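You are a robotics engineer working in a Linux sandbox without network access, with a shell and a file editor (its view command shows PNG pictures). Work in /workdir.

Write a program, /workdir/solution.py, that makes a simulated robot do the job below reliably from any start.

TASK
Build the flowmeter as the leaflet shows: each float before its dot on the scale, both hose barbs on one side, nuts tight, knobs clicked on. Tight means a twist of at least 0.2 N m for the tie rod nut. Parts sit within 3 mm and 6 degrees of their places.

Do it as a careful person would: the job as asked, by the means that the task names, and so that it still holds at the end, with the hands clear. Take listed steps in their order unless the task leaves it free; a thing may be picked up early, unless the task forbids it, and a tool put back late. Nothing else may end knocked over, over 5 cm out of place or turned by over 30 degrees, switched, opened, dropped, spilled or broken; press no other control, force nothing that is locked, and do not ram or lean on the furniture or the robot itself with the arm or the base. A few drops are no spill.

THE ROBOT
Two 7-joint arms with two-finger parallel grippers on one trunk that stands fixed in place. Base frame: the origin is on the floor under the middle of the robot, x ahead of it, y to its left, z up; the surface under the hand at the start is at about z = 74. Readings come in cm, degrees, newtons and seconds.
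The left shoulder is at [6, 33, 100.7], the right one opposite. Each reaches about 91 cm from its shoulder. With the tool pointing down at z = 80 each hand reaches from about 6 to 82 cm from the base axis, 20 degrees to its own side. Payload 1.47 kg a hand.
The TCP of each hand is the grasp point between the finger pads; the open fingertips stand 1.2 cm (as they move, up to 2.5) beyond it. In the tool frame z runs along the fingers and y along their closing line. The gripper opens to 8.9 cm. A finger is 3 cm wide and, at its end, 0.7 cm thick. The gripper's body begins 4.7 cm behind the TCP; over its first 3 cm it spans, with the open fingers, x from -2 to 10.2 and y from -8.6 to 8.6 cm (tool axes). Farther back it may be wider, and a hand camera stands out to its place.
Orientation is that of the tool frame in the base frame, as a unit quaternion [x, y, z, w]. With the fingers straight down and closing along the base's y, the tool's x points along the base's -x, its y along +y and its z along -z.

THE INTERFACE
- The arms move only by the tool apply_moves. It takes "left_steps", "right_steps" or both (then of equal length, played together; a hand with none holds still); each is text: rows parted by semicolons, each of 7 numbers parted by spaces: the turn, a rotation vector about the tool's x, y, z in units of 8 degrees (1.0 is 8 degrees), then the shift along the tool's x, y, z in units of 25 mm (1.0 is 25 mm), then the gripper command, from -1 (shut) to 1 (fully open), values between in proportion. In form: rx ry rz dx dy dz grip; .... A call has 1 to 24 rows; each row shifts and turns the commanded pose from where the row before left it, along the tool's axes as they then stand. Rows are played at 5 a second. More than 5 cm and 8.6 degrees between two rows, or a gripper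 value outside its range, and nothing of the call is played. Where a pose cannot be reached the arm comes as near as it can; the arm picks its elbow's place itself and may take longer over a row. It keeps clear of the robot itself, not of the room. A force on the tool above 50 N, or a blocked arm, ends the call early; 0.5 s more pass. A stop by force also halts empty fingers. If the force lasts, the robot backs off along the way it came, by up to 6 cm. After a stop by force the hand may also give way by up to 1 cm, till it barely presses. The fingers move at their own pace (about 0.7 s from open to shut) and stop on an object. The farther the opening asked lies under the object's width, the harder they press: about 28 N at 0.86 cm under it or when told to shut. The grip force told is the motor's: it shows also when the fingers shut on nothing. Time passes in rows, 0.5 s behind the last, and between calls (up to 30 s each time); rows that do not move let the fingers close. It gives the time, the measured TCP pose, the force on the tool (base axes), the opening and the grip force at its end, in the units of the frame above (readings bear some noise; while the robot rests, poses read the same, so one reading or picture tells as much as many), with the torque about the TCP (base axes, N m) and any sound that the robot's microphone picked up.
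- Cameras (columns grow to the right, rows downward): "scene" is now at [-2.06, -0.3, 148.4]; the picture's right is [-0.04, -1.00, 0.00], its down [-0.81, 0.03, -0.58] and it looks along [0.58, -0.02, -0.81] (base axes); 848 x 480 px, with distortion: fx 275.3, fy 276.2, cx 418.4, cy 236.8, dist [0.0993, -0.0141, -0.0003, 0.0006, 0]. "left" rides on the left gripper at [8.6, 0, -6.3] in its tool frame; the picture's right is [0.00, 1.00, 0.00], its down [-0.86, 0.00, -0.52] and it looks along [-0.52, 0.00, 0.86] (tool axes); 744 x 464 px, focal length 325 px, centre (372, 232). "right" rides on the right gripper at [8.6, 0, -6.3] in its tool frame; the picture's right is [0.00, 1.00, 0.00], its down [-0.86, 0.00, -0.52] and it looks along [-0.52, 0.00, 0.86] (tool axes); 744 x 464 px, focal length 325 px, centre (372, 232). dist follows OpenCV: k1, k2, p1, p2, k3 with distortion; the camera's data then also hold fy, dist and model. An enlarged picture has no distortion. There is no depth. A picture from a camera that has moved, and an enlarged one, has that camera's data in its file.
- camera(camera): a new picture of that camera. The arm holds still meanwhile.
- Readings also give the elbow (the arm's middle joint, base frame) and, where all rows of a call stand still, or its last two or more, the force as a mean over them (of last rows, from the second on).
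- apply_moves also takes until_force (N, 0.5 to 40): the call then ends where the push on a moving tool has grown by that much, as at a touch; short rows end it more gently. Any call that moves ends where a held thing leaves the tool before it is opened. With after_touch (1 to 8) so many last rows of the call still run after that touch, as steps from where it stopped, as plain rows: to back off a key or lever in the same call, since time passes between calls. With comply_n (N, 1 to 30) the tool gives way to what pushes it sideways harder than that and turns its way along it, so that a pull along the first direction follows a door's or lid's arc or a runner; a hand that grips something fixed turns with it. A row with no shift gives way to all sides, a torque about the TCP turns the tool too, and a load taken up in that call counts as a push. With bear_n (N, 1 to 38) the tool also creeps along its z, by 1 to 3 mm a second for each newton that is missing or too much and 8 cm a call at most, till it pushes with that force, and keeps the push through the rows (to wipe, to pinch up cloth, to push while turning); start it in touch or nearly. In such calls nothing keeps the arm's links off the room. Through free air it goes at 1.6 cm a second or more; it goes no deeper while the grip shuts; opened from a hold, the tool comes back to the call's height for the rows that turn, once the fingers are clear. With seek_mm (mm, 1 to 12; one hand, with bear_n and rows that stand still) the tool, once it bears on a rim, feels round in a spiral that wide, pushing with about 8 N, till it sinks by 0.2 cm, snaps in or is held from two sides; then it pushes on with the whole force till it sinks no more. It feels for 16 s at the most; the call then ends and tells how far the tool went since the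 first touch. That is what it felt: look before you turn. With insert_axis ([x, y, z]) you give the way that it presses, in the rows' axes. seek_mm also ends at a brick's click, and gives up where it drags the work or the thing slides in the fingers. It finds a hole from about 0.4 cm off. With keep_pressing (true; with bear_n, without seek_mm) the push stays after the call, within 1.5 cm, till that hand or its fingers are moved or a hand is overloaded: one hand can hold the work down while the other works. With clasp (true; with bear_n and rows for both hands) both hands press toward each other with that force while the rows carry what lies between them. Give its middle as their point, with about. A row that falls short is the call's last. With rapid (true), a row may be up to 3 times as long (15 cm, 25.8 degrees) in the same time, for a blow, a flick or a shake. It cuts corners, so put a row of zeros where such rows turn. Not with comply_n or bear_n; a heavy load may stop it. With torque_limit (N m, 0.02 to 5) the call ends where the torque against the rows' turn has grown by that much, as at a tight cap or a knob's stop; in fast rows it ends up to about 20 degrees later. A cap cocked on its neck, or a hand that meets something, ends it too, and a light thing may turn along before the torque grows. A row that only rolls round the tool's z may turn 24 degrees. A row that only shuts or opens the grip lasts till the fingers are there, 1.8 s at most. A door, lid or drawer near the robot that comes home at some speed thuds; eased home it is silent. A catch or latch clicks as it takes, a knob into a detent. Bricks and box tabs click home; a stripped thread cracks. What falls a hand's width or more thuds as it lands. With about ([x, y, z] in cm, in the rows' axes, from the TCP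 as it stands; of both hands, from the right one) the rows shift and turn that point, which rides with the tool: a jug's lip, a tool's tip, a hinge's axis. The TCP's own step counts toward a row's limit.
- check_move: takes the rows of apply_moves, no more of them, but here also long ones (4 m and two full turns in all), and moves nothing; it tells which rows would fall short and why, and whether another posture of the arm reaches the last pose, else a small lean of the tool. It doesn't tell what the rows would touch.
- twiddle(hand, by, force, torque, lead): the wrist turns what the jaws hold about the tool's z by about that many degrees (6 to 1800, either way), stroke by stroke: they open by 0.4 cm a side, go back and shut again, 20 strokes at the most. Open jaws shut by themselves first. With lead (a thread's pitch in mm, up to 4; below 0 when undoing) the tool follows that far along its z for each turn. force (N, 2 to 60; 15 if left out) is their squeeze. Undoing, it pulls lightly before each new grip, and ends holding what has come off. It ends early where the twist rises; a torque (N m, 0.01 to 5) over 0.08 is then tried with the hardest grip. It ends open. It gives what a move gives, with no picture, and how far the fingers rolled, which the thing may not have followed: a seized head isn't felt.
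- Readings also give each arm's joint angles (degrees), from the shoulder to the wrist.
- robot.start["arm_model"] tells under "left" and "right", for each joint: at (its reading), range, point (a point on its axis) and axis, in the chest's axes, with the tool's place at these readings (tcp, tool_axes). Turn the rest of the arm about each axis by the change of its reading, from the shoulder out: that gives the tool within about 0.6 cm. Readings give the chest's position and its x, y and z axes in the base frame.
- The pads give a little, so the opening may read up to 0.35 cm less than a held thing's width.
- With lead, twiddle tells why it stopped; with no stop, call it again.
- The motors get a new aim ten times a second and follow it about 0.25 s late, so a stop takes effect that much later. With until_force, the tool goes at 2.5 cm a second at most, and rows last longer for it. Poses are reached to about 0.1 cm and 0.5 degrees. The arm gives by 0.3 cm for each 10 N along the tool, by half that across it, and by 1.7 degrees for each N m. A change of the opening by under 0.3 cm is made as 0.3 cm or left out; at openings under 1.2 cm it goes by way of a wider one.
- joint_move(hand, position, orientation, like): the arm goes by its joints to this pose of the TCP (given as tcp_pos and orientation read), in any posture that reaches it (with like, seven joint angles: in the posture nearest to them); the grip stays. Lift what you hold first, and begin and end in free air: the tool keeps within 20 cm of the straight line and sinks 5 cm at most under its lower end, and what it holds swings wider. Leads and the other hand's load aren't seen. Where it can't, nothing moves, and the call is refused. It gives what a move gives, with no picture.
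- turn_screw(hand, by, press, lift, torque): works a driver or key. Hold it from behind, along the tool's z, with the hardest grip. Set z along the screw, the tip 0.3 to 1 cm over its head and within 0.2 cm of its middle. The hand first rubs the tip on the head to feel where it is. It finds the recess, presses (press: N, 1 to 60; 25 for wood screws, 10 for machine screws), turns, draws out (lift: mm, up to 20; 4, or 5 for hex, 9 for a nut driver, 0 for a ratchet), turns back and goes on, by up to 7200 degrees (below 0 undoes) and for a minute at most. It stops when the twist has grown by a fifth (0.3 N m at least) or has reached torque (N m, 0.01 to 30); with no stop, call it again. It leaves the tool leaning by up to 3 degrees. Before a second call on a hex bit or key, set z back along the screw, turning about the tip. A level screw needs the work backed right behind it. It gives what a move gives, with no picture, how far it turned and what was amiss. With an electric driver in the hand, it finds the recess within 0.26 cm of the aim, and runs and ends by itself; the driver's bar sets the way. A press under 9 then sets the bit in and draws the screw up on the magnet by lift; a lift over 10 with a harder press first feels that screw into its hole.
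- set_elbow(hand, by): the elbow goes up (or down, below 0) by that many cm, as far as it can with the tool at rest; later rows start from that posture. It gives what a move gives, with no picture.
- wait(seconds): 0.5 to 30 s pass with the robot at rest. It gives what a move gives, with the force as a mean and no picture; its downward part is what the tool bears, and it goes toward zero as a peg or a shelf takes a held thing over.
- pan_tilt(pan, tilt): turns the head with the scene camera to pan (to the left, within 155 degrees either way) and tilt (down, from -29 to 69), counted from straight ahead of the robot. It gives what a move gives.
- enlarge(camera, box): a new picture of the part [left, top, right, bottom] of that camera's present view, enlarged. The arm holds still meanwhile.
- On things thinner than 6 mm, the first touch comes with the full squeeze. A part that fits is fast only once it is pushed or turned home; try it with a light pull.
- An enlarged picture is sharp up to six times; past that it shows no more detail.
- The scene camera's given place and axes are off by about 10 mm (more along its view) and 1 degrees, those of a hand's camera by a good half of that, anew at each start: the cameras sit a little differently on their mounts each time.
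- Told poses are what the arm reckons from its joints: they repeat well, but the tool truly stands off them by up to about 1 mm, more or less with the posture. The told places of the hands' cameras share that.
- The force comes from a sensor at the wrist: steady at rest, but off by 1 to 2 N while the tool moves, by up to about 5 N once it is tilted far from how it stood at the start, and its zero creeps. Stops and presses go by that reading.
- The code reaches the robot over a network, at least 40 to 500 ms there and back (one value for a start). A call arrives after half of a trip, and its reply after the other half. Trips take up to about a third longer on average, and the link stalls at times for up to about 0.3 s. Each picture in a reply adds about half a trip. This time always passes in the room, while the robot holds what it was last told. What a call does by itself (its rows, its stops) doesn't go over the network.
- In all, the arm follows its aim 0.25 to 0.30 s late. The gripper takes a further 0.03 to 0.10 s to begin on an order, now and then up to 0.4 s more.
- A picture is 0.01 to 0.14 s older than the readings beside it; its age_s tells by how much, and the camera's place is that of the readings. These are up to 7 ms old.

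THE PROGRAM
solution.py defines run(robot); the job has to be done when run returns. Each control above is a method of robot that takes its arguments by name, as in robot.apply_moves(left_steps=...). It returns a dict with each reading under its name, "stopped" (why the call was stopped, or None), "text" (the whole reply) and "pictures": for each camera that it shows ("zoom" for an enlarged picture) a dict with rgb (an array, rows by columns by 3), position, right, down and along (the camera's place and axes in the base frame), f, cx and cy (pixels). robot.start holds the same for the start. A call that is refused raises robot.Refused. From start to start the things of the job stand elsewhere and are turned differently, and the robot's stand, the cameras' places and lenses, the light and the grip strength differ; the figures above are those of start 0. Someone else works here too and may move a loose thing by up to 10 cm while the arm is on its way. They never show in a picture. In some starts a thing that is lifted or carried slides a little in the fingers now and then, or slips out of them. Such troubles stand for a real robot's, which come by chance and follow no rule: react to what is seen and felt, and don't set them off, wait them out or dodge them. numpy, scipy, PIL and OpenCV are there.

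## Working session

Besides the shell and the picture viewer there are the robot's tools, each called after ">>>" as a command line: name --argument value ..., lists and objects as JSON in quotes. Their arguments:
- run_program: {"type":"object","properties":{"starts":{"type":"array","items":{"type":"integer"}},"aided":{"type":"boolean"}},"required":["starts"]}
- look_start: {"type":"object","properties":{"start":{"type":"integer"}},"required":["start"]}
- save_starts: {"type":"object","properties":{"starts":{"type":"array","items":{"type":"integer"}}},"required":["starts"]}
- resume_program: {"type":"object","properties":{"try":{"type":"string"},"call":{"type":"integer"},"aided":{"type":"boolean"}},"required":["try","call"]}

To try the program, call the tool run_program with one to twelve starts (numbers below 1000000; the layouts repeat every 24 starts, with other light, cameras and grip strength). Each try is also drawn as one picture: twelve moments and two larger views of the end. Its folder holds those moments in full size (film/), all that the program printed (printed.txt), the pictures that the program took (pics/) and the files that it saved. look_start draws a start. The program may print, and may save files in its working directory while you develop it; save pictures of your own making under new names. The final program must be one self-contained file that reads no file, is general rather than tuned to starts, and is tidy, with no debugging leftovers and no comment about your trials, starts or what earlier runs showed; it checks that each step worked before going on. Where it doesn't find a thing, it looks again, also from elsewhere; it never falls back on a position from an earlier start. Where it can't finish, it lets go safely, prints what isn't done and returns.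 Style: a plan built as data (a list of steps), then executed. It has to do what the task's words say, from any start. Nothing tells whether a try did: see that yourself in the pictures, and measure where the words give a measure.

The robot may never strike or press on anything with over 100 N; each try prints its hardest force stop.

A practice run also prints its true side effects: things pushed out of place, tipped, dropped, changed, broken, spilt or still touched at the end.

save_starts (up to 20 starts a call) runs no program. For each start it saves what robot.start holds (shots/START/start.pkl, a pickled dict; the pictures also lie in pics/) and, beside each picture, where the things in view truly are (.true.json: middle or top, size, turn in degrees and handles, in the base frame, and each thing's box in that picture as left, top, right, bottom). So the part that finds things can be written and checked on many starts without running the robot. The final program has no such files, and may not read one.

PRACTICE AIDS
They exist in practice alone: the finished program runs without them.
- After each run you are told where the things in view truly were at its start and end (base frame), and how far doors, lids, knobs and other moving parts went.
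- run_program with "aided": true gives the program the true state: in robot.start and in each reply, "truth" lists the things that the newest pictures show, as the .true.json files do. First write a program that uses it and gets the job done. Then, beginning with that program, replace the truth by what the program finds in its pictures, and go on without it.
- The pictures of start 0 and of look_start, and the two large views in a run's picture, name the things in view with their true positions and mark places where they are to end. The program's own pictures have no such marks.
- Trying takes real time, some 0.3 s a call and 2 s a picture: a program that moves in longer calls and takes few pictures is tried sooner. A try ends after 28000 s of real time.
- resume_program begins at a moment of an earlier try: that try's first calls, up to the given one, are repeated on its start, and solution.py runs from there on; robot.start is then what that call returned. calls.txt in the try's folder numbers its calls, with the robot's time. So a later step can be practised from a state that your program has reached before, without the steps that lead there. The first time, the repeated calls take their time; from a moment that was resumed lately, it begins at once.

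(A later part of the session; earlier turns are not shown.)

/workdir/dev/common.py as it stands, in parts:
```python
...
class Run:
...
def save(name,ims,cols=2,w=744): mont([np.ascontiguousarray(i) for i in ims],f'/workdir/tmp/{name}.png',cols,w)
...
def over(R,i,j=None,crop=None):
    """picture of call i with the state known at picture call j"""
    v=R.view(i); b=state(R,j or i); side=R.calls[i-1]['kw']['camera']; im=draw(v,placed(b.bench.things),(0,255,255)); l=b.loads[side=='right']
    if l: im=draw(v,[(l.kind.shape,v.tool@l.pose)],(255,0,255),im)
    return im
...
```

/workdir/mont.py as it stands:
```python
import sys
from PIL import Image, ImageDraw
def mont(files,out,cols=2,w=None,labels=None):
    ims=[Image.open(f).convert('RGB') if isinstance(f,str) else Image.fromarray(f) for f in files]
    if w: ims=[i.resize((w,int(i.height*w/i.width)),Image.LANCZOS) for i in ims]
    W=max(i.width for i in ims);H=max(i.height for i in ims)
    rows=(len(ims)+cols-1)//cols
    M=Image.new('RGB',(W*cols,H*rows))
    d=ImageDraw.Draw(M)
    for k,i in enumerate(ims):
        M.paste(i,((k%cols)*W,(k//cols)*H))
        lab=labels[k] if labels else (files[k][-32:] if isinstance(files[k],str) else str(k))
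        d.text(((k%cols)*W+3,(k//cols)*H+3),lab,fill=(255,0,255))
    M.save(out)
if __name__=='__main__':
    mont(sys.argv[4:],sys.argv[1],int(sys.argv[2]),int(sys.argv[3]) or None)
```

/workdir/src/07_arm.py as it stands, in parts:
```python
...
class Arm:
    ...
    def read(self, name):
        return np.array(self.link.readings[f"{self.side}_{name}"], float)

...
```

```bash
cd /workdir && sed -n '/== base within/,/== seal cup 1/p' runs/014_start21/log.txt | cut -c1-200; sed -n '/== base within/,/== seal cup 1/p' runs/014_start12/log.txt | cut -c1-200;  sed -n '/== base within/,/== seal cup 1/p' runs/014_start9/log.txt | cut -c1-200
```

```text
== base within reach  call 11  t 27 cpu 9
!! [16 41s] base within reach: the seal cup is not where it was
   [19 47s] examine seal cup sup 0.93/281 [ 57.4  -20.92  73.93] rot [0. 0. 0.]
   [19 47s] plan right seal cup cost 0.6 lean 0/0 pick [ 57.4  -20.92  76.75] hdg -0/-45 hold [0.   0.   2.82] to [ 61.   -57.    76.82]
   [25 55s] grip seal cup 1.87 28.1 [0.4 0.7 2. ]
   [29 60s] hold seal cup sup 0.92/539 [ 0.01 -0.01  0.02] rot [-0.1  0.4  0. ]
   [31 65s]   felt [-0.02  0.02 -0.05] [-0.4 -0.1  0.3]
   [36 77s] examine seal cup sup 0.95/238 [ 61.36 -15.41  73.94] rot [0. 0. 0.]
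   [36 77s] plan right seal cup cost 0.6 lean 0/0 pick [ 61.36 -15.41  76.76] hdg 120/90 hold [0.   0.   2.82] to [ 64.75 -38.25  76.82]
   [38 81s] examine seal cup sup 0.92/285 [ 61.36 -15.37  73.96] rot [0. 0. 0.]
   [38 81s] plan right seal cup cost 0.6 lean 0/0 pick [ 61.36 -15.37  76.78] hdg 120/90 hold [0.   0.   2.82] to [ 64.75 -38.25  76.82]
   [41 86s] grip seal cup 1.93 27.7 [0.3 0.8 0.8]
   [45 91s] hold seal cup sup 0.92/537 [ 0.09 -0.01 -0.03] rot [-0.2  0.4  0. ]
   [47 95s]   felt [ 0.04  0.03 -0.05] [0.  0.2 0.2]
   [51 103s] examine float stop sup 0.79/148 [ 57.05 -13.06  74.04] rot [0. 0. 0.]
   [51 103s] plan right float stop cost 0.7 lean 0/0 pick [ 57.05 -13.06  77.11] hdg 75/45 hold [0.   0.   3.07] to [ 57.25 -41.25  77.07]
   [57 111s] grip float stop 2.0 28.0 [-0.5  0.4 -0.2]
   [61 116s] hold float stop sup 0.88/338 [ 0.07 -0.01 -0.03] rot [-0.4 -0.9 -0. ]
   [63 120s]   felt [ 0.01 -0.06 -0.  ] [-0.7  0.1  0.1]
   [65 123s] tow 8.0 -105.0 18.0 right 29.999999999999993
   [67 129s] refit base sup 0.90/639 [-0.1   0.05 -0.06] rot [-0.   0.   1.9]
   [70 136s] grip tie rod 1.76 28.0 [-0.8  0.8  0. ]
   [75 150s] refit base sup 0.50/963 [-0.01 -1.48 -0.01] rot [ 0.   0.1 13.2]
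   [81 169s] refit valve block sup 0.96/464 [-0.05  0.05  0.  ] rot [ 0.   0.  -0.1]
   [81 169s] plan left valve block cost 0.7 lean 0/0 pick [59.89  4.2  76.78] hdg 24/0 hold [0.   0.   2.78] to [65.99 42.   76.78]
   [84 174s] grip valve block 3.2 27.7 [0.3 0.9 0. ]
   [88 181s] hold valve block sup 0.92/752 [-0.04  0.02  0.04] rot [ 0.1  0.6 -0. ]
   [90 185s]   felt [0.03 0.   0.1 ] [ 0.1 -0.2  0.6]
   [92 188s] tow 8.0 0.0 8.0 right 15.082536221614939
   [97 202s] refit base sup 0.72/1024 [-0.31  0.01 -0.09] rot [-0.1 -0.1  1.1]
   [101 210s] grip tie rod 1.8 28.1 [0.  0.3 0.9]
   [105 218s] refit base sup 0.70/1034 [-0.02  0.72 -0.08] rot [ 0.  -0.1 -7.7]
   [105 218s] tow -8.0 105.0 16.0 right 29.928759983095592
   [107 224s] refit base sup 0.92/519 [0.06 0.08 0.2 ] rot [ 0.1 -0.  -0.3]
   [112 232s] grip tie rod 1.76 28.2 [-2.3 -1.8  0.7]
   [117 245s] refit base sup 0.86/582 [-0.22 -1.95 -0.01] rot [ -0.1   0.1 -13.3]
== seal cup 1  call 117  t 245 cpu 32
== base within reach  call 11  t 31 cpu 9
   [13 39s] examine seal cup sup 0.92/291 [ 63.8  -14.89  73.95] rot [0. 0. 0.]
   [13 39s] plan right seal cup cost 0.6 lean 0/0 pick [ 63.8  -14.89  76.77] hdg 75/90 hold [0.   0.   2.82] to [ 47.5  -15.    76.82]
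   [16 46s] grip seal cup 1.95 27.7 [-0.3 -0.1  0.9]
   [20 52s] hold seal cup sup 0.92/533 [ 0.24  0.   -0.09] rot [-0.4  0.3 -0. ]
   [22 58s]   felt [ 0.05 -0.04 -0.16] [-0.2 -0.1 -0.2]
   [26 68s] examine red float sup 0.91/112 [61.88 -7.01 74.  ] rot [0. 0. 0.]
   [26 68s] plan right red float cost 0.6 lean 0/0 pick [61.88 -7.01 76.81] hdg 120/135 hold [0.   0.   2.81] to [46.   -3.   76.81]
   [32 78s] grip red float 1.21 28.1 [-0.2 -0.2  0. ]
   [36 85s] hold red float sup 0.82/277 [-0.05  0.    0.09] rot [0.1 0.1 0. ]
   [39 92s]   felt [0.05 0.06 0.1 ] [0.  0.1 0.6]
   [41 96s] tow -8.0 0.0 14.0 right 22.500000000000004
   [43 101s] refit base sup 0.89/747 [-0.07  0.17 -0.02] rot [ 0.1 -0.1 -0.1]
   [49 113s] grip tie rod 1.77 27.9 [-1.1 -1.   2.1]
   [54 127s] refit base sup 0.92/716 [ 0.   -0.05  0.07] rot [ 0.1 -0.  -3. ]
   [54 127s] tow 8.0 105.0 2.0 left 22.368816847748985
   [60 148s] refit base sup 0.86/729 [ 0.05 -0.11 -0.03] rot [-0.1 -0.1 -0.3]
   [66 160s] grip tie rod 1.77 27.9 [-2.6  0.6  0.4]
   [70 168s] refit base sup 0.87/750 [0.6  0.2  0.02] rot [ 0.  -0.  -1.7]
== seal cup 1  call 70  t 168 cpu 21
== base within reach  call 6  t 5 cpu 5
   [11 22s] examine seal cup sup 0.95/292 [51.1  -6.46 74.06] rot [0. 0. 0.]
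   [11 22s] plan right seal cup cost 0.6 lean 0/0 pick [51.1  -6.46 76.78] hdg 150/120 hold [0.   0.   2.72] to [ 50.5  -31.5   76.72]
   [17 31s] grip seal cup 1.95 27.6 [-0.1 -0.1 -0.1]
   [21 36s] hold seal cup sup 0.95/522 [ 0.12  0.   -0.04] rot [ 0.2  0.3 -0. ]
   [26 43s]   felt [-0.03 -0.01  0.03] [ 0.  -0.3  0.5]
   [28 46s] tow 8.0 105.0 2.0 right 15.000000000000018
   [30 52s] refit base sup 0.88/1189 [ 0.15 -0.13  0.03] rot [ 0.  -0.  -0.1]
   [33 58s] grip tie rod 1.76 27.7 [0.9 0.8 0. ]
   [37 64s] refit base sup 0.87/1164 [0.58 0.36 0.01] rot [ 0.1  0.  -2.6]
   [37 64s] tow 8.0 75.0 8.0 right 14.937591804249411
   [39 69s] refit base sup 0.82/816 [ 0.11 -0.04  0.05] rot [-0.  -0.2 -0. ]
   [42 75s] grip tie rod 1.76 27.9 [0.9 0.5 0.1]
   [46 85s] refit base sup 0.85/755 [-0.51  1.13 -0.02] rot [ 0.  -0.1 -6.1]
== seal cup 1  call 46  t 85 cpu 14
```

```bash
cd /workdir && python - <<'E'
exec(open('dev/common.py').read())
R=Run('014_start21')
save('a',[over(R,75,81),over(R,97,105),over(R,105,107),over(R,117,122 if R.calls[121]['state'] else [i for i in range(118,140) if R.calls[i-1]['state']][0])],2,744)
E
```

```text
(no output)
```

View /workdir/tmp/a.png

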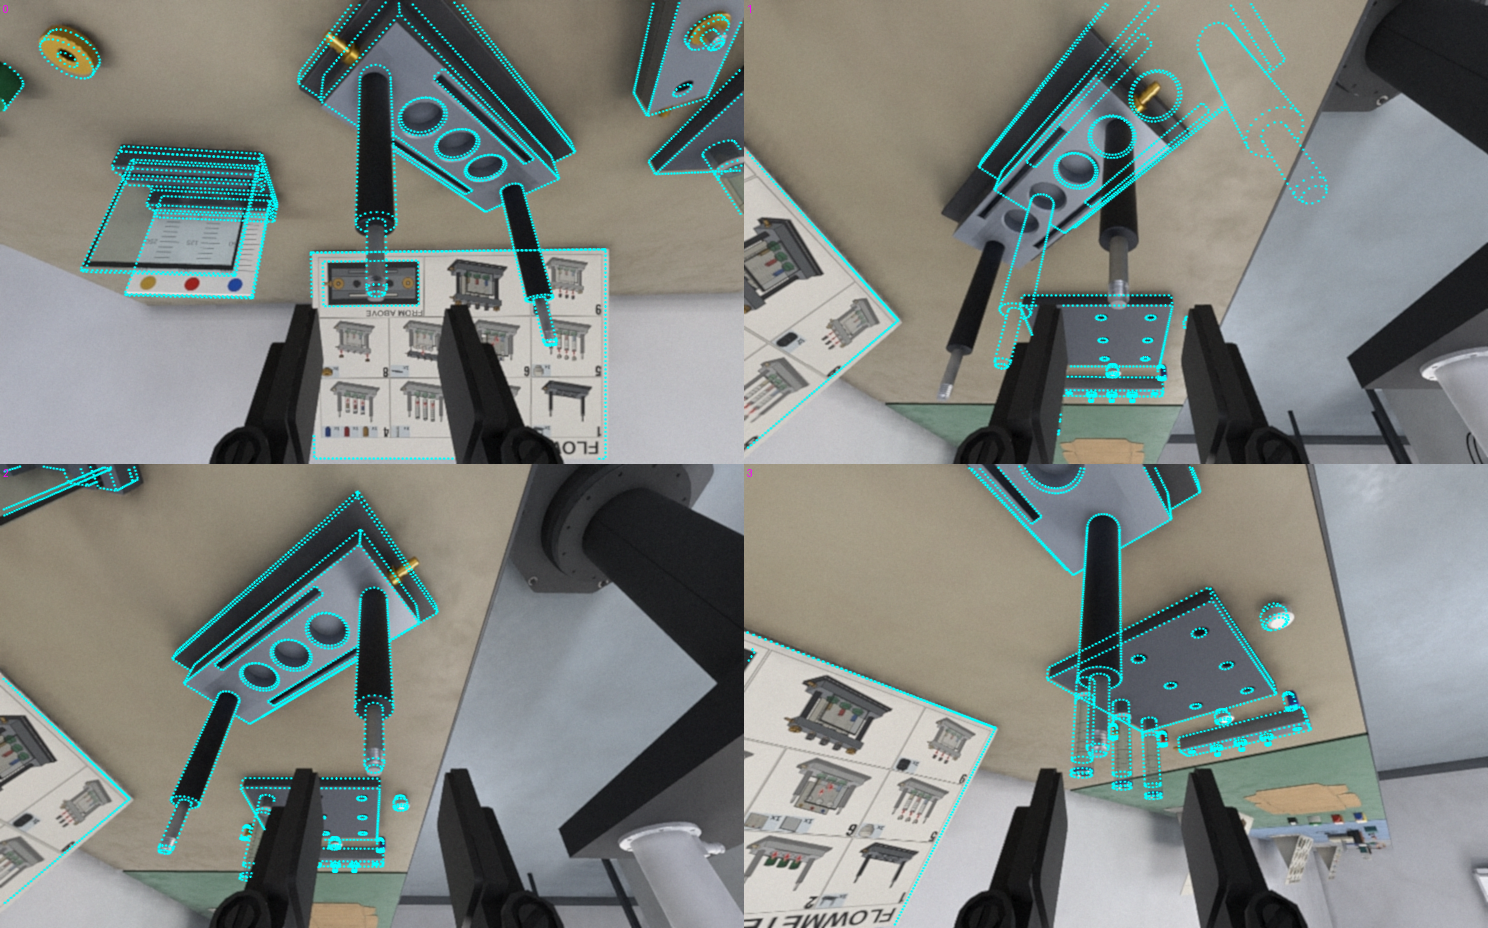

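```bash
cd /workdir && ls && wc -l src/* && cat build.py && cat src/01* src/02*
```

```text
build.py
dev
mont.py
old
pics
runs
shots
solution.py
src
start0
tmp
   266 src/01_geometry.py
   169 src/02_parts.py
   250 src/03_fitting.py
   232 src/04_finding.py
    66 src/05_kinematics.py
   402 src/06_planning.py
   162 src/07_arm.py
   148 src/08_cell.py
   345 src/09_skills.py
    58 src/10_plan.py
  2098 total
"""build.py [final] [first=STEP] [last=STEP] [skip=a,b] [from=RUNDIR]"""
import glob,sys,pickle,base64,zlib,re
o=dict(a.split('=') if '=' in a else (a,1) for a in sys.argv[1:])
s=''.join(open(f).read() for f in sorted(glob.glob('/workdir/src/[0-9]*.py')))
if 'final' in o:
    s=s.replace("    steps = begin(builder, PLAN)  # DEV\n","").replace("for step in steps:","for step in PLAN:").replace("enumerate(steps)","enumerate(PLAN)")
    s=''.join(l for l in s.splitlines(True) if not l.rstrip().endswith('# DEV'))
else:
    res=None
    if 'from' in o:
        d=pickle.load(open(glob.glob('/workdir/runs/'+o['from']+'*/rec.pkl')[0],'rb'))['states'][o['first']]; res=base64.b64encode(zlib.compress(pickle.dumps(d))).decode(); print('resume at call',d['calls'])
    s+=open('/workdir/dev/hooks.py').read()+'RESUME, FIRST, LAST, SKIP = %r, %r, %r, %r\n'%(res,o.get('first'),o.get('last'),[k for k in o.get('skip','').split(',') if k])
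open('/workdir/solution.py','w').write(s); compile(s,'s','exec'); print(len(s.splitlines()),'lines')
"""Builds the flowmeter of the leaflet. Lengths are in cm, angles in degrees, forces in N."""
import copy
from contextlib import suppress
from dataclasses import dataclass, replace
from functools import cached_property, lru_cache, partial

import cv2
import numpy as np
from scipy.spatial import ConvexHull, cKDTree
from scipy.spatial.transform import Rotation


class Setback(Exception):
    """Something did not go as meant. The step may be tried again."""


# ---------------------------------------------------------------- frames and solids

X, Y, Z = np.eye(3)


def unit(v):
    v = np.asarray(v, float)
    return v / np.maximum(np.linalg.norm(v, axis=-1, keepdims=True), 1e-12)


def wrap(angle):
    return (angle + 180.0) % 360.0 - 180.0


def grid(*axes):
    """All combinations of the given values, one in each row."""
    return np.stack(np.meshgrid(*axes, indexing="ij"), -1).reshape(-1, len(axes)).astype(float)


def spaced(low, high, step):
    return np.linspace(low, high, int(np.ceil(abs(high - low) / step)) + 1)


def frame(position=(0, 0, 0), rotation=None):
    pose = np.eye(4)
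    pose[:3, 3] = position
    if rotation is not None:
        pose[:3, :3] = rotation
    return pose


def shift(x=0.0, y=0.0, z=0.0):
    return frame((x, y, z))


def turn(axis, angle=1.0):
    """The turn by the rotation vector axis * angle."""
    return frame(rotation=cv2.Rodrigues(np.radians(np.asarray(axis, float) * angle))[0])


def nudge(twist):
    """A motion from its three shifts and three turns."""
    return shift(*twist[:3]) @ turn(twist[3:])


def nudges(twists):
    motions = np.tile(np.eye(4), (len(twists), 1, 1))
    motions[:, :3, :3] = Rotation.from_rotvec(twists[:, 3:], degrees=True).as_matrix()
    motions[:, :3, 3] = twists[:, :3]
    return motions


def flat(x, y, z, heading=0.0):
    return shift(x, y, z) @ turn(Z, heading)


def inverse(pose):
    return np.linalg.inv(pose)


def carry(pose, points):
    """The points as moved by one pose, or by each of many."""
    offset = pose[:3, 3] if pose.ndim == 2 else pose[:, None, :3, 3]
    return np.asarray(points, float) @ np.swapaxes(pose[..., :3, :3], -1, -2) + offset


def heading_of(vector):
    return float(np.degrees(np.arctan2(vector[1], vector[0])))


def angle_between(a, b):
    return np.degrees(np.arccos(np.clip(unit(a) @ unit(b), -1, 1)))


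def rotation_vector(pose):
    return Rotation.from_matrix(pose[..., :3, :3]).as_rotvec(degrees=True)


def apart(a, b):
    """The distance and the angle between two poses."""
    return np.linalg.norm(a[:3, 3] - b[:3, 3]), np.linalg.norm(rotation_vector(inverse(a) @ b))


def between(a, b, share):
    return frame(a[:3, 3] + share * (b[:3, 3] - a[:3, 3]), (a @ turn(rotation_vector(inverse(a) @ b), share))[:3, :3])


def segment(a, b, step):
    """Points along a straight edge, with their directions."""
    a, b = np.asarray(a, float), np.asarray(b, float)
    count = max(2, int(np.linalg.norm(b - a) / step + 0.37))
    along = (np.arange(count)[:, None] + 0.5) / count
    return a + along * (b - a), np.tile(unit(b - a), (count, 1))


def circle(radius, height, step):
    count = max(12, int(2 * np.pi * radius / step + 0.37))
    angle = np.arange(count) * 2 * np.pi / count
    cos, sin = np.cos(angle), np.sin(angle)
    return (np.column_stack([radius * cos, radius * sin, np.full(count, height)]),
            np.column_stack([-sin, cos, np.zeros(count)]))


class Box:
    """A solid. Unless it is edged its edges are not looked for; if it is clear it hides nothing."""

    def __init__(self, xs, ys, zs, pose=np.eye(4), edged=True, clear=False):
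        self.low, self.high = np.sort([xs, ys, zs], axis=1).T.astype(float)
        self.pose, self.edged, self.clear = pose, edged, clear

    def distance(self, points):
        out = np.maximum(self.low - points, points - self.high)
        return np.linalg.norm(np.maximum(out, 0), axis=-1) + np.minimum(out.max(-1), 0)

    def edges(self, eye, step):
        corners = grid(*zip(self.low, self.high))
        return [segment(corners[a], corners[a | bit], step) for a in range(8) for bit in (1, 2, 4) if not a & bit]

    def surface(self, step):
        points = grid(*(spaced(low, high, step) for low, high in zip(self.low, self.high)))
        return points[self.distance(points) > -1e-6]


class Lathe:
    """A solid turned about z. Its profile lists (radius, height) anticlockwise."""

    def __init__(self, profile, pose=np.eye(4), edged=True, clear=False):
        self.profile = np.array(profile, float)
        self.pose, self.edged, self.clear = pose, edged, clear
        self.sides = [(a, b) for a, b in zip(self.profile, np.roll(self.profile, -1, 0)) if a[0] or b[0]]
        radius, height = self.profile.T
        self.low = np.array([-radius.max(), -radius.max(), height.min()])
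        self.high = np.array([radius.max(), radius.max(), height.max()])

    def distance(self, points):
        radius, height = np.hypot(points[..., 0], points[..., 1]), points[..., 2]
        nearest, inside = np.full(radius.shape, np.inf), np.zeros(radius.shape, bool)
        for a, b in self.sides:
            (dr, dh), r, h = b - a, radius - a[0], height - a[1]
            along = np.clip((r * dr + h * dh) / (dr * dr + dh * dh), 0, 1)
            nearest = np.minimum(nearest, (r - along * dr) ** 2 + (h - along * dh) ** 2)
            if dh:
                inside ^= ((a[1] > height) != (b[1] > height)) & (r < h * dr / dh)
        return np.sqrt(nearest) * np.where(inside, -1, 1)

    def edges(self, eye, step):
        found = [circle(radius, height, step) for radius, height in self.profile if radius]
        bearing, away = np.arctan2(eye[1], eye[0]), np.hypot(eye[0], eye[1])
        for a, b in self.sides:
            dr, dh = b - a
            if dh > 0 and abs(cos := (a[0] + dr / dh * (eye[2] - a[1])) / (away + 1e-9)) < 1:
                for angle in (bearing - np.arccos(cos), bearing + np.arccos(cos)):
                    out = np.array([np.cos(angle), np.sin(angle), 0])
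                    found.append(segment(a[0] * out + a[1] * Z, b[0] * out + b[1] * Z, step))
        return found

    def surface(self, step):
        return np.vstack([circle(*(a + share * (b - a)), step)[0] for a, b in self.sides
                          for share in spaced(0, 1, step / np.linalg.norm(b - a))[1:]])


def cylinder(radius, bottom, top, pose=np.eye(4), **options):
    return Lathe([(0, bottom), (radius, bottom), (radius, top), (0, top)], pose, **options)


class Ring:
    """A round edge on a surface."""

    def __init__(self, radius, pose):
        self.radius, self.pose = radius, pose

    def edges(self, eye, step):
        return [circle(self.radius, 0.0, step)]


class Line:
    """Straight edges on a surface, from point to point."""

    def __init__(self, *points, pose=np.eye(4)):
        self.points, self.pose = points, pose

    def edges(self, eye, step):
        return [segment(a, b, step) for a, b in zip(self.points, self.points[1:])]


def oblong(xs, ys, pose):
    return Line(*[(xs[i], ys[j], 0) for i, j in ((0, 0), (1, 0), (1, 1), (0, 1), (0, 0))], pose=pose)


class Shape:
    """Solids, and marks on them that show as further edges."""

    def __init__(self, solids, marks=()):
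        self.solids, self.marks = list(solids), list(marks)
        self.opaque = [solid for solid in self.solids if not solid.clear]
        self.corners = np.vstack([carry(s.pose, grid(*zip(s.low, s.high))) for s in self.solids])
        self.low, self.high = self.corners.min(0), self.corners.max(0)
        self.middle, self.radius = (self.low + self.high) / 2, np.linalg.norm(self.high - self.low) / 2

    def joined(self, others):
        """This shape together with others, given as (shape, pose in this one's frame)."""
        def moved(piece, pose):
            piece = copy.copy(piece)
            piece.pose = pose @ piece.pose
            return piece

        return Shape(self.solids + [moved(solid, pose) for shape, pose in others for solid in shape.solids],
                     self.marks + [moved(mark, pose) for shape, pose in others for mark in shape.marks])

    @cached_property
    def hulls(self):
        """For each solid, points that span it."""
        return [carry(s.pose, s.surface(30.0 if isinstance(s, Box) else 0.6)) for s in self.solids]

    @cached_property
    def cloud(self):
        """Points all over the surface."""
        return np.vstack([carry(s.pose, s.surface(max(0.6, self.radius / 25))) for s in self.solids])

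    def distance(self, points, solids=None):
        return np.min([s.distance((points - s.pose[:3, 3]) @ s.pose[:3, :3]) for s in solids or self.solids], axis=0)

    def edges(self, eye, step):
        """Points on all edges and outlines as seen from eye, their directions, and which lie on marks."""
        points, directions, marked = [], [], []
        for piece in [solid for solid in self.solids if solid.edged] + self.marks:
            for p, d in piece.edges(carry(inverse(piece.pose), eye), step):
                points.append(carry(piece.pose, p))
                directions.append(d @ piece.pose[:3, :3].T)
                marked.append(np.full(len(p), piece in self.marks))
        return np.vstack(points), np.vstack(directions), np.concatenate(marked)

    def hides(self, points, eye, first=0.03):
        """Whether the shape stands between each point and the eye."""
        hidden = np.zeros(len(points), bool)
        rays, length = unit(eye - points), np.linalg.norm(eye - points, axis=1)
        nearest = np.einsum("ij,ij->i", self.middle - points, rays)
        miss = np.linalg.norm(points + np.maximum(nearest, 0)[:, None] * rays - self.middle, axis=1)
        gone, end = np.maximum(first, nearest - self.radius), np.minimum(length, nearest + self.radius)
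        live = np.flatnonzero(miss < self.radius)
        for count in range(40):
            if not len(live) or not self.opaque:
                break
            gap = self.distance(points[live] + gone[live, None] * rays[live], self.opaque)
            hidden[live] = gap < -0.003
            gone[live] += np.maximum(gap, 0.02 + 0.015 * count)
            live = live[~hidden[live] & (gone[live] < end[live])]
        return hidden


# ---------------------------------------------------------------- the things of the job, and the gripper

TABLE = 74.0
TAN, GREY, DARK, WHITE, GREEN, BLUE, RED, GOLD = (1 << k for k in range(8))
NEUTRAL = GREY | DARK | WHITE
COLUMNS, RODS, SLOT = (-3.8, 0.0, 3.8), (-8.0, 8.0), 2.7
FLOOR, DECK, SHOULDER, ROD_TOP = 2.2, 3.6, 13.3, 16.5


@dataclass(eq=False)
class Kind:
    """A sort of thing. Its frame lies at the middle of its bottom; x points to a barb, y to the back."""
    name: str
    shape: Shape
    colour: int = 0           # of a small round part
    patches: tuple = ()       # (points, colours) by which a large thing is searched
    tell: tuple = ()          # (points, colours) that tell which way round it stands
    headings: tuple = (0,)    # turns about z that leave its outline much the same
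    holds: tuple = ()         # (kind, pose) of what stands in it at first
    width: float = 0.0        # between the fingers
    opening: float = 0.0      # the opening with which it is approached
    release: float = 0.0      # the opening that lets it go, and approaches it where room is short
    zone: tuple = (0.0, 0.0)  # the heights between which it is held
    offsets: tuple = (0.0,)   # the places along x where it may be held
    round: bool = True


@dataclass(eq=False)
class Thing:
    kind: Kind
    pose: np.ndarray
    on: "Thing" = None    # what it stands in or on, if not the table
    seat: "Seat" = None   # where it has been built in
    lost: bool = False    # it is no longer where it was last seen

    @property
    def middle(self):
        return carry(self.pose, self.kind.shape.middle)


@dataclass(eq=False)
class Seat:
    """A place for a part. Heights count from the table."""
    kind: Kind
    place: tuple         # where the part ends up, in the base's frame
    mouth: float         # the height at which it meets what takes it
    level: float         # the fingers stay above this height...
    rim: float = np.inf  # ...within this distance of the part's axis
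    into: Kind = None    # the part that takes it, if not the base
    drop: float = 0.0    # how far above its end it is let go
    lean: float = 70.0   # how far the hand may lean
    firm: bool = True    # whether it is lowered until it bears on something
    push: float = 8.0    # the force at which the lowering ends


def around(half_length, half_width, sides=slice(None)):
    """Points on the table in front of a footprint, at its ends and behind it."""
    along, across = spaced(-half_length, half_length, 2.5), spaced(-half_width, half_width, 2.5)
    rows = [grid(along, [-half_width - 1.2], [0]), grid([-half_length - 1.5, half_length + 1.5], across, [0]),
            grid(along, [half_width + 1.2], [0])]
    return np.vstack(rows[sides])


def turned(name, profile, colour, **options):
    return Kind(name, Shape([Lathe(profile)]), colour, **options)


def plate(name, clear):
    return Kind(name, Shape([Box((-5.5, 5.5), (-0.2, 0.2), (0, 10.6), clear=clear)]), width=0.4, opening=2.0,
                release=1.0, zone=(9.2, 10.6), offsets=(-2.7, -2.3, -1.9, -1.5, -1.1, 1.1, 1.5, 1.9, 2.3, 2.7),
                round=False)


ALONG_X = turn(Y, 90)
BASE = Kind("base", Shape(
    [Box((-10.48, 10.48), (-4.97, 4.97), (0, 1.15)), Box((-9.5, 9.5), (-3.4, 3.4), (1.15, DECK))]
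    + [Lathe([(0, DECK), (0.89, DECK), (0.89, SHOULDER), (0.4, SHOULDER), (0.4, 16.25), (0.3, ROD_TOP), (0, ROD_TOP)],
             shift(x)) for x in RODS]
    + [cylinder(0.4, 9.5, 11.5, shift(z=2.4) @ ALONG_X, edged=False, clear=True)],
    [Ring(radius, shift(x, 0, DECK - depth)) for x in COLUMNS for radius, depth in ((1.56, 0), (1.41, 0.16))]
    + [oblong((-5.6, 5.6), (y - 0.385, y + 0.385), shift(z=DECK)) for y in (-SLOT, SLOT)]),
    patches=((grid(spaced(-9, 9, 3), (-2.6, 0, 2.6), [DECK]), NEUTRAL),
             (grid(spaced(-9.7, 9.7, 4), (-4.3, 4.3), [1.15]), GREY | DARK),
             (grid(RODS, [0], (6, 9, 12)), DARK), (around(10.5, 5.5), TAN)),
    tell=(grid((10.2, 10.6, 11.0), [0], (2.4, 2.55)), GOLD), headings=(0, 180))
BLOCK = Kind("valve block", Shape(
    [Box((-9.48, 9.48), (-1.59, 1.59), (0, 2.4))]
    + [Lathe([(0, 2.4), (0.8, 2.4), (0.8, 2.82), (0.295, 2.82), (0.295, 3.68), (0.19, 3.8), (0, 3.8)], shift(x))
       for x in COLUMNS]
    + [cylinder(0.4, 9.5, 11.5, shift(z=1.2) @ ALONG_X, edged=False, clear=True)],
    [Ring(0.445, shift(x, 0, 2.4)) for x in RODS]),
    patches=((grid(spaced(-8.7, 8.7, 2), (-1, 1), [2.4]), NEUTRAL | GOLD), (grid(COLUMNS, (-0.5, 0.5), [2.8]), GOLD),
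             (around(10, 2.2), TAN)),
    tell=(grid((10.2, 10.6, 11.0), [0], (1.2, 1.35)), GOLD), headings=(0, 180),
    width=3.2, opening=4.4, release=4.0, zone=(0.4, 2.4), offsets=(0.0, -2.0, 2.0), round=False)
DOTS = grid(COLUMNS, [-0.2], [9.55])
SCALE, GUARD = plate("scale plate", False), plate("tube guard", True)
TUBE = Kind("flow tube", Shape(
    [cylinder(0.99, 0, 8.9), cylinder(1.0, 8.9, 10.5, edged=False, clear=True)],
    [Ring(1.0, shift(z=height)) for height in (2.0, 2.52, 10.0, 10.39)]),
    width=2.0, opening=4.0, release=2.8, zone=(8.0, 10.5))
ROD = Kind("tie rod", Shape([cylinder(0.89, DECK, SHOULDER), cylinder(0.4, SHOULDER, ROD_TOP)]),
           width=1.79, opening=4.2, release=4.2, zone=(10.6, SHOULDER))
CUP = turned("seal cup", [(0.4, 0), (1.376, 0), (1.376, 2.3), (1.18, 2.3), (1.035, 2.16), (1.035, 0.4), (0.4, 0.4)],
             GREEN, width=1.9, opening=4.2, release=3.3, zone=(0.2, 2.3))
FLOATS = [turned(f"{name} float", [(0, 0), (0.38, 0), (0.59, 0.39), (0.59, 2.1), (0.49, 2.2), (0, 2.2)],
                 colour, width=1.2, opening=2.6, release=1.8, zone=(0.45, 2.1))
          for name, colour in (("blue", BLUE), ("red", RED), ("gold", GOLD))]
STOP = turned("float stop", [(0, 0), (0.52, 0), (0.68, 0.12), (0.68, 0.7), (1, 0.7), (1, 1.6), (0.8, 1.8), (0, 1.8)],
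              WHITE, width=2.0, opening=3.6, release=2.8, zone=(0.7, 1.6))
NUT = turned("nut", [(0.476, 0), (0.85, 0), (0.85, 0.39), (1.27, 0.39), (1.27, 1.39), (0.476, 1.39)],
             GOLD, width=2.55, opening=4.1, release=3.4, zone=(0.39, 1.39))
KNOB = turned("knob", [(0.4, 0), (0.973, 0), (0.973, 1.53), (0.853, 1.69), (0, 1.69), (0, 1.1), (0.4, 1.1)],
              DARK, width=2.0, opening=3.6, release=2.8, zone=(0.2, 1.53))
SMALL = [CUP, *FLOATS, STOP, NUT, KNOB]

PEGS = [shift(x, 6.5, 1.5) for x in (-6.5, 0, 6.5)]
RACK = Kind("rack", Shape(
    [Box((-9.5, 9.5), (-9.5, 9.5), (0, 1.5))] + [cylinder(0.65, 0, 2.4, peg, edged=False, clear=True) for peg in PEGS],
    [Ring(0.63, shift(x, y, 1.5)) for x in (-6.5, 0, 6.5) for y in (-7.0, -0.5)]),
    patches=((grid(spaced(-8.5, 8.5, 3), spaced(-8.5, 8.5, 3), [1.5]), GREY | DARK), (around(9.5, 9.5), TAN)),
    headings=(0, 90, 180, 270), holds=tuple((TUBE, peg) for peg in PEGS))
STAND = Kind("stand", Shape(
    [Box((-6, 6), (-4, 4), (0, 0.6))]
    + [Box((-6, 6), (side * inner, side * outer), (0.6, 2.4)) for side in (-1, 1)
       for inner, outer in ((1.6, 2.54), (3.08, 4))]),
    patches=((grid(spaced(-5, 5, 2.5), (-3.5, -1.5, 0.5), [2]), GREY | DARK),
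             (grid((-4.8, -2, 2, 4.8), [2.6], (7.5, 9, 10.5)), WHITE | GREY), (around(6, 4), TAN)),
    tell=(np.vstack([DOTS + (x, 2.8, 0.6) for x in (-0.3, 0, 0.3)]), BLUE | RED | GOLD),
    holds=((GUARD, shift(0, -2.8, 0.6)), (SCALE, shift(0, 2.8, 0.6))))
BOARD = turn(X, 60)
LEAFLET = Kind("leaflet", Shape(
    [Box((-21.2, 21.2), (0, 30.4), (-0.3, 0), BOARD), Box((-21.2, 21.2), (15, 19.5), (0, 25), edged=False, clear=True),
     Box((-21.2, 21.2), (7, 15), (0, 11), edged=False, clear=True)],
    [oblong((5.6, 19.5), (1.3, 7.85), BOARD)]),
    patches=((carry(BOARD, grid((-20.4, -10, 0, 10, 20.4), (0.6, 9, 18.5, 27.5), [0])), WHITE),
             (carry(BOARD, grid(spaced(6.5, 18.5, 3), (2, 7), [0])), GREY | DARK),
             (grid(spaced(-20, 20, 4), [-1.5], [0]), TAN), (grid((-23.5, 23.5), (1, 4, 7), [0]), TAN)))
LARGE = [LEAFLET, RACK, BASE, STAND, BLOCK]

FULL_OPENING = 8.87
BODY = Shape([Box((-2.7, 2.7), (-5.2, 5.2), (-9, -4.7)), Box((-3.7, 3.7), (-5.3, 5.3), (-18, -9)),
              cylinder(4.6, -30, -18), Box((-5.5, -3), (-1.7, 1.7), (-12, -8.3)),
              Box((3, 8.5), (-1, 1), (-12.3, -8)), Box((7.5, 11.1), (-1.4, 1.4), (-9.8, -6.3))])
FINGERS_DOWN = turn(Y, 180)
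MOUNT = frame((8.6, 0, -6.3), np.column_stack([Y, unit((-0.856, 0, -0.517)), unit((-0.517, 0, 0.856))]))


def fingertip(opening):
    """How far the fingertips stand beyond the TCP."""
    return np.sqrt(5.41 ** 2 - (opening / 2 - 0.92) ** 2) - 2.89


@lru_cache(maxsize=64)
def fingers(opening):
    """The fingers and their links, marked where the hand's own camera sees sharp edges."""
    tip, half, solids, marks = fingertip(opening), opening / 2, [], []
    for side in (-1, 1):
        at = shift(0, side * half, tip)
        solids += [Box((-x, x), (side * inner, side * outer), heights, at, edged=False) for x, inner, outer, heights in (
            (1.57, 0, 0.7, (-4.1, 0)), (0.85, 0.7, 1.35, (-4.1, -0.9)), (1.35, 0.2, 2.4, (-5.3, -3.9)),
            (1.35, 0.2, min(5.2 - 0.05 * opening, 8.6 - half), (-8.5 - tip, -5.1)))]
        marks += [Line(*[(x, side * y, z) for x, y, z in line], pose=at) for line in (
            ((1.574, 0.7, -0.5), (1.574, 0.7, -3.6)), ((1.454, 0.25, -0.143), (1.454, 0.6, -0.143)),
            ((1.457, 0, -0.7), (1.457, 0, -3.4)), ((-1.457, 0, -0.7), (-1.457, 0, -3.4)),
            ((1, 0, -0.17), (-1, 0, -0.17)))]
    return Shape(solids, marks)
```

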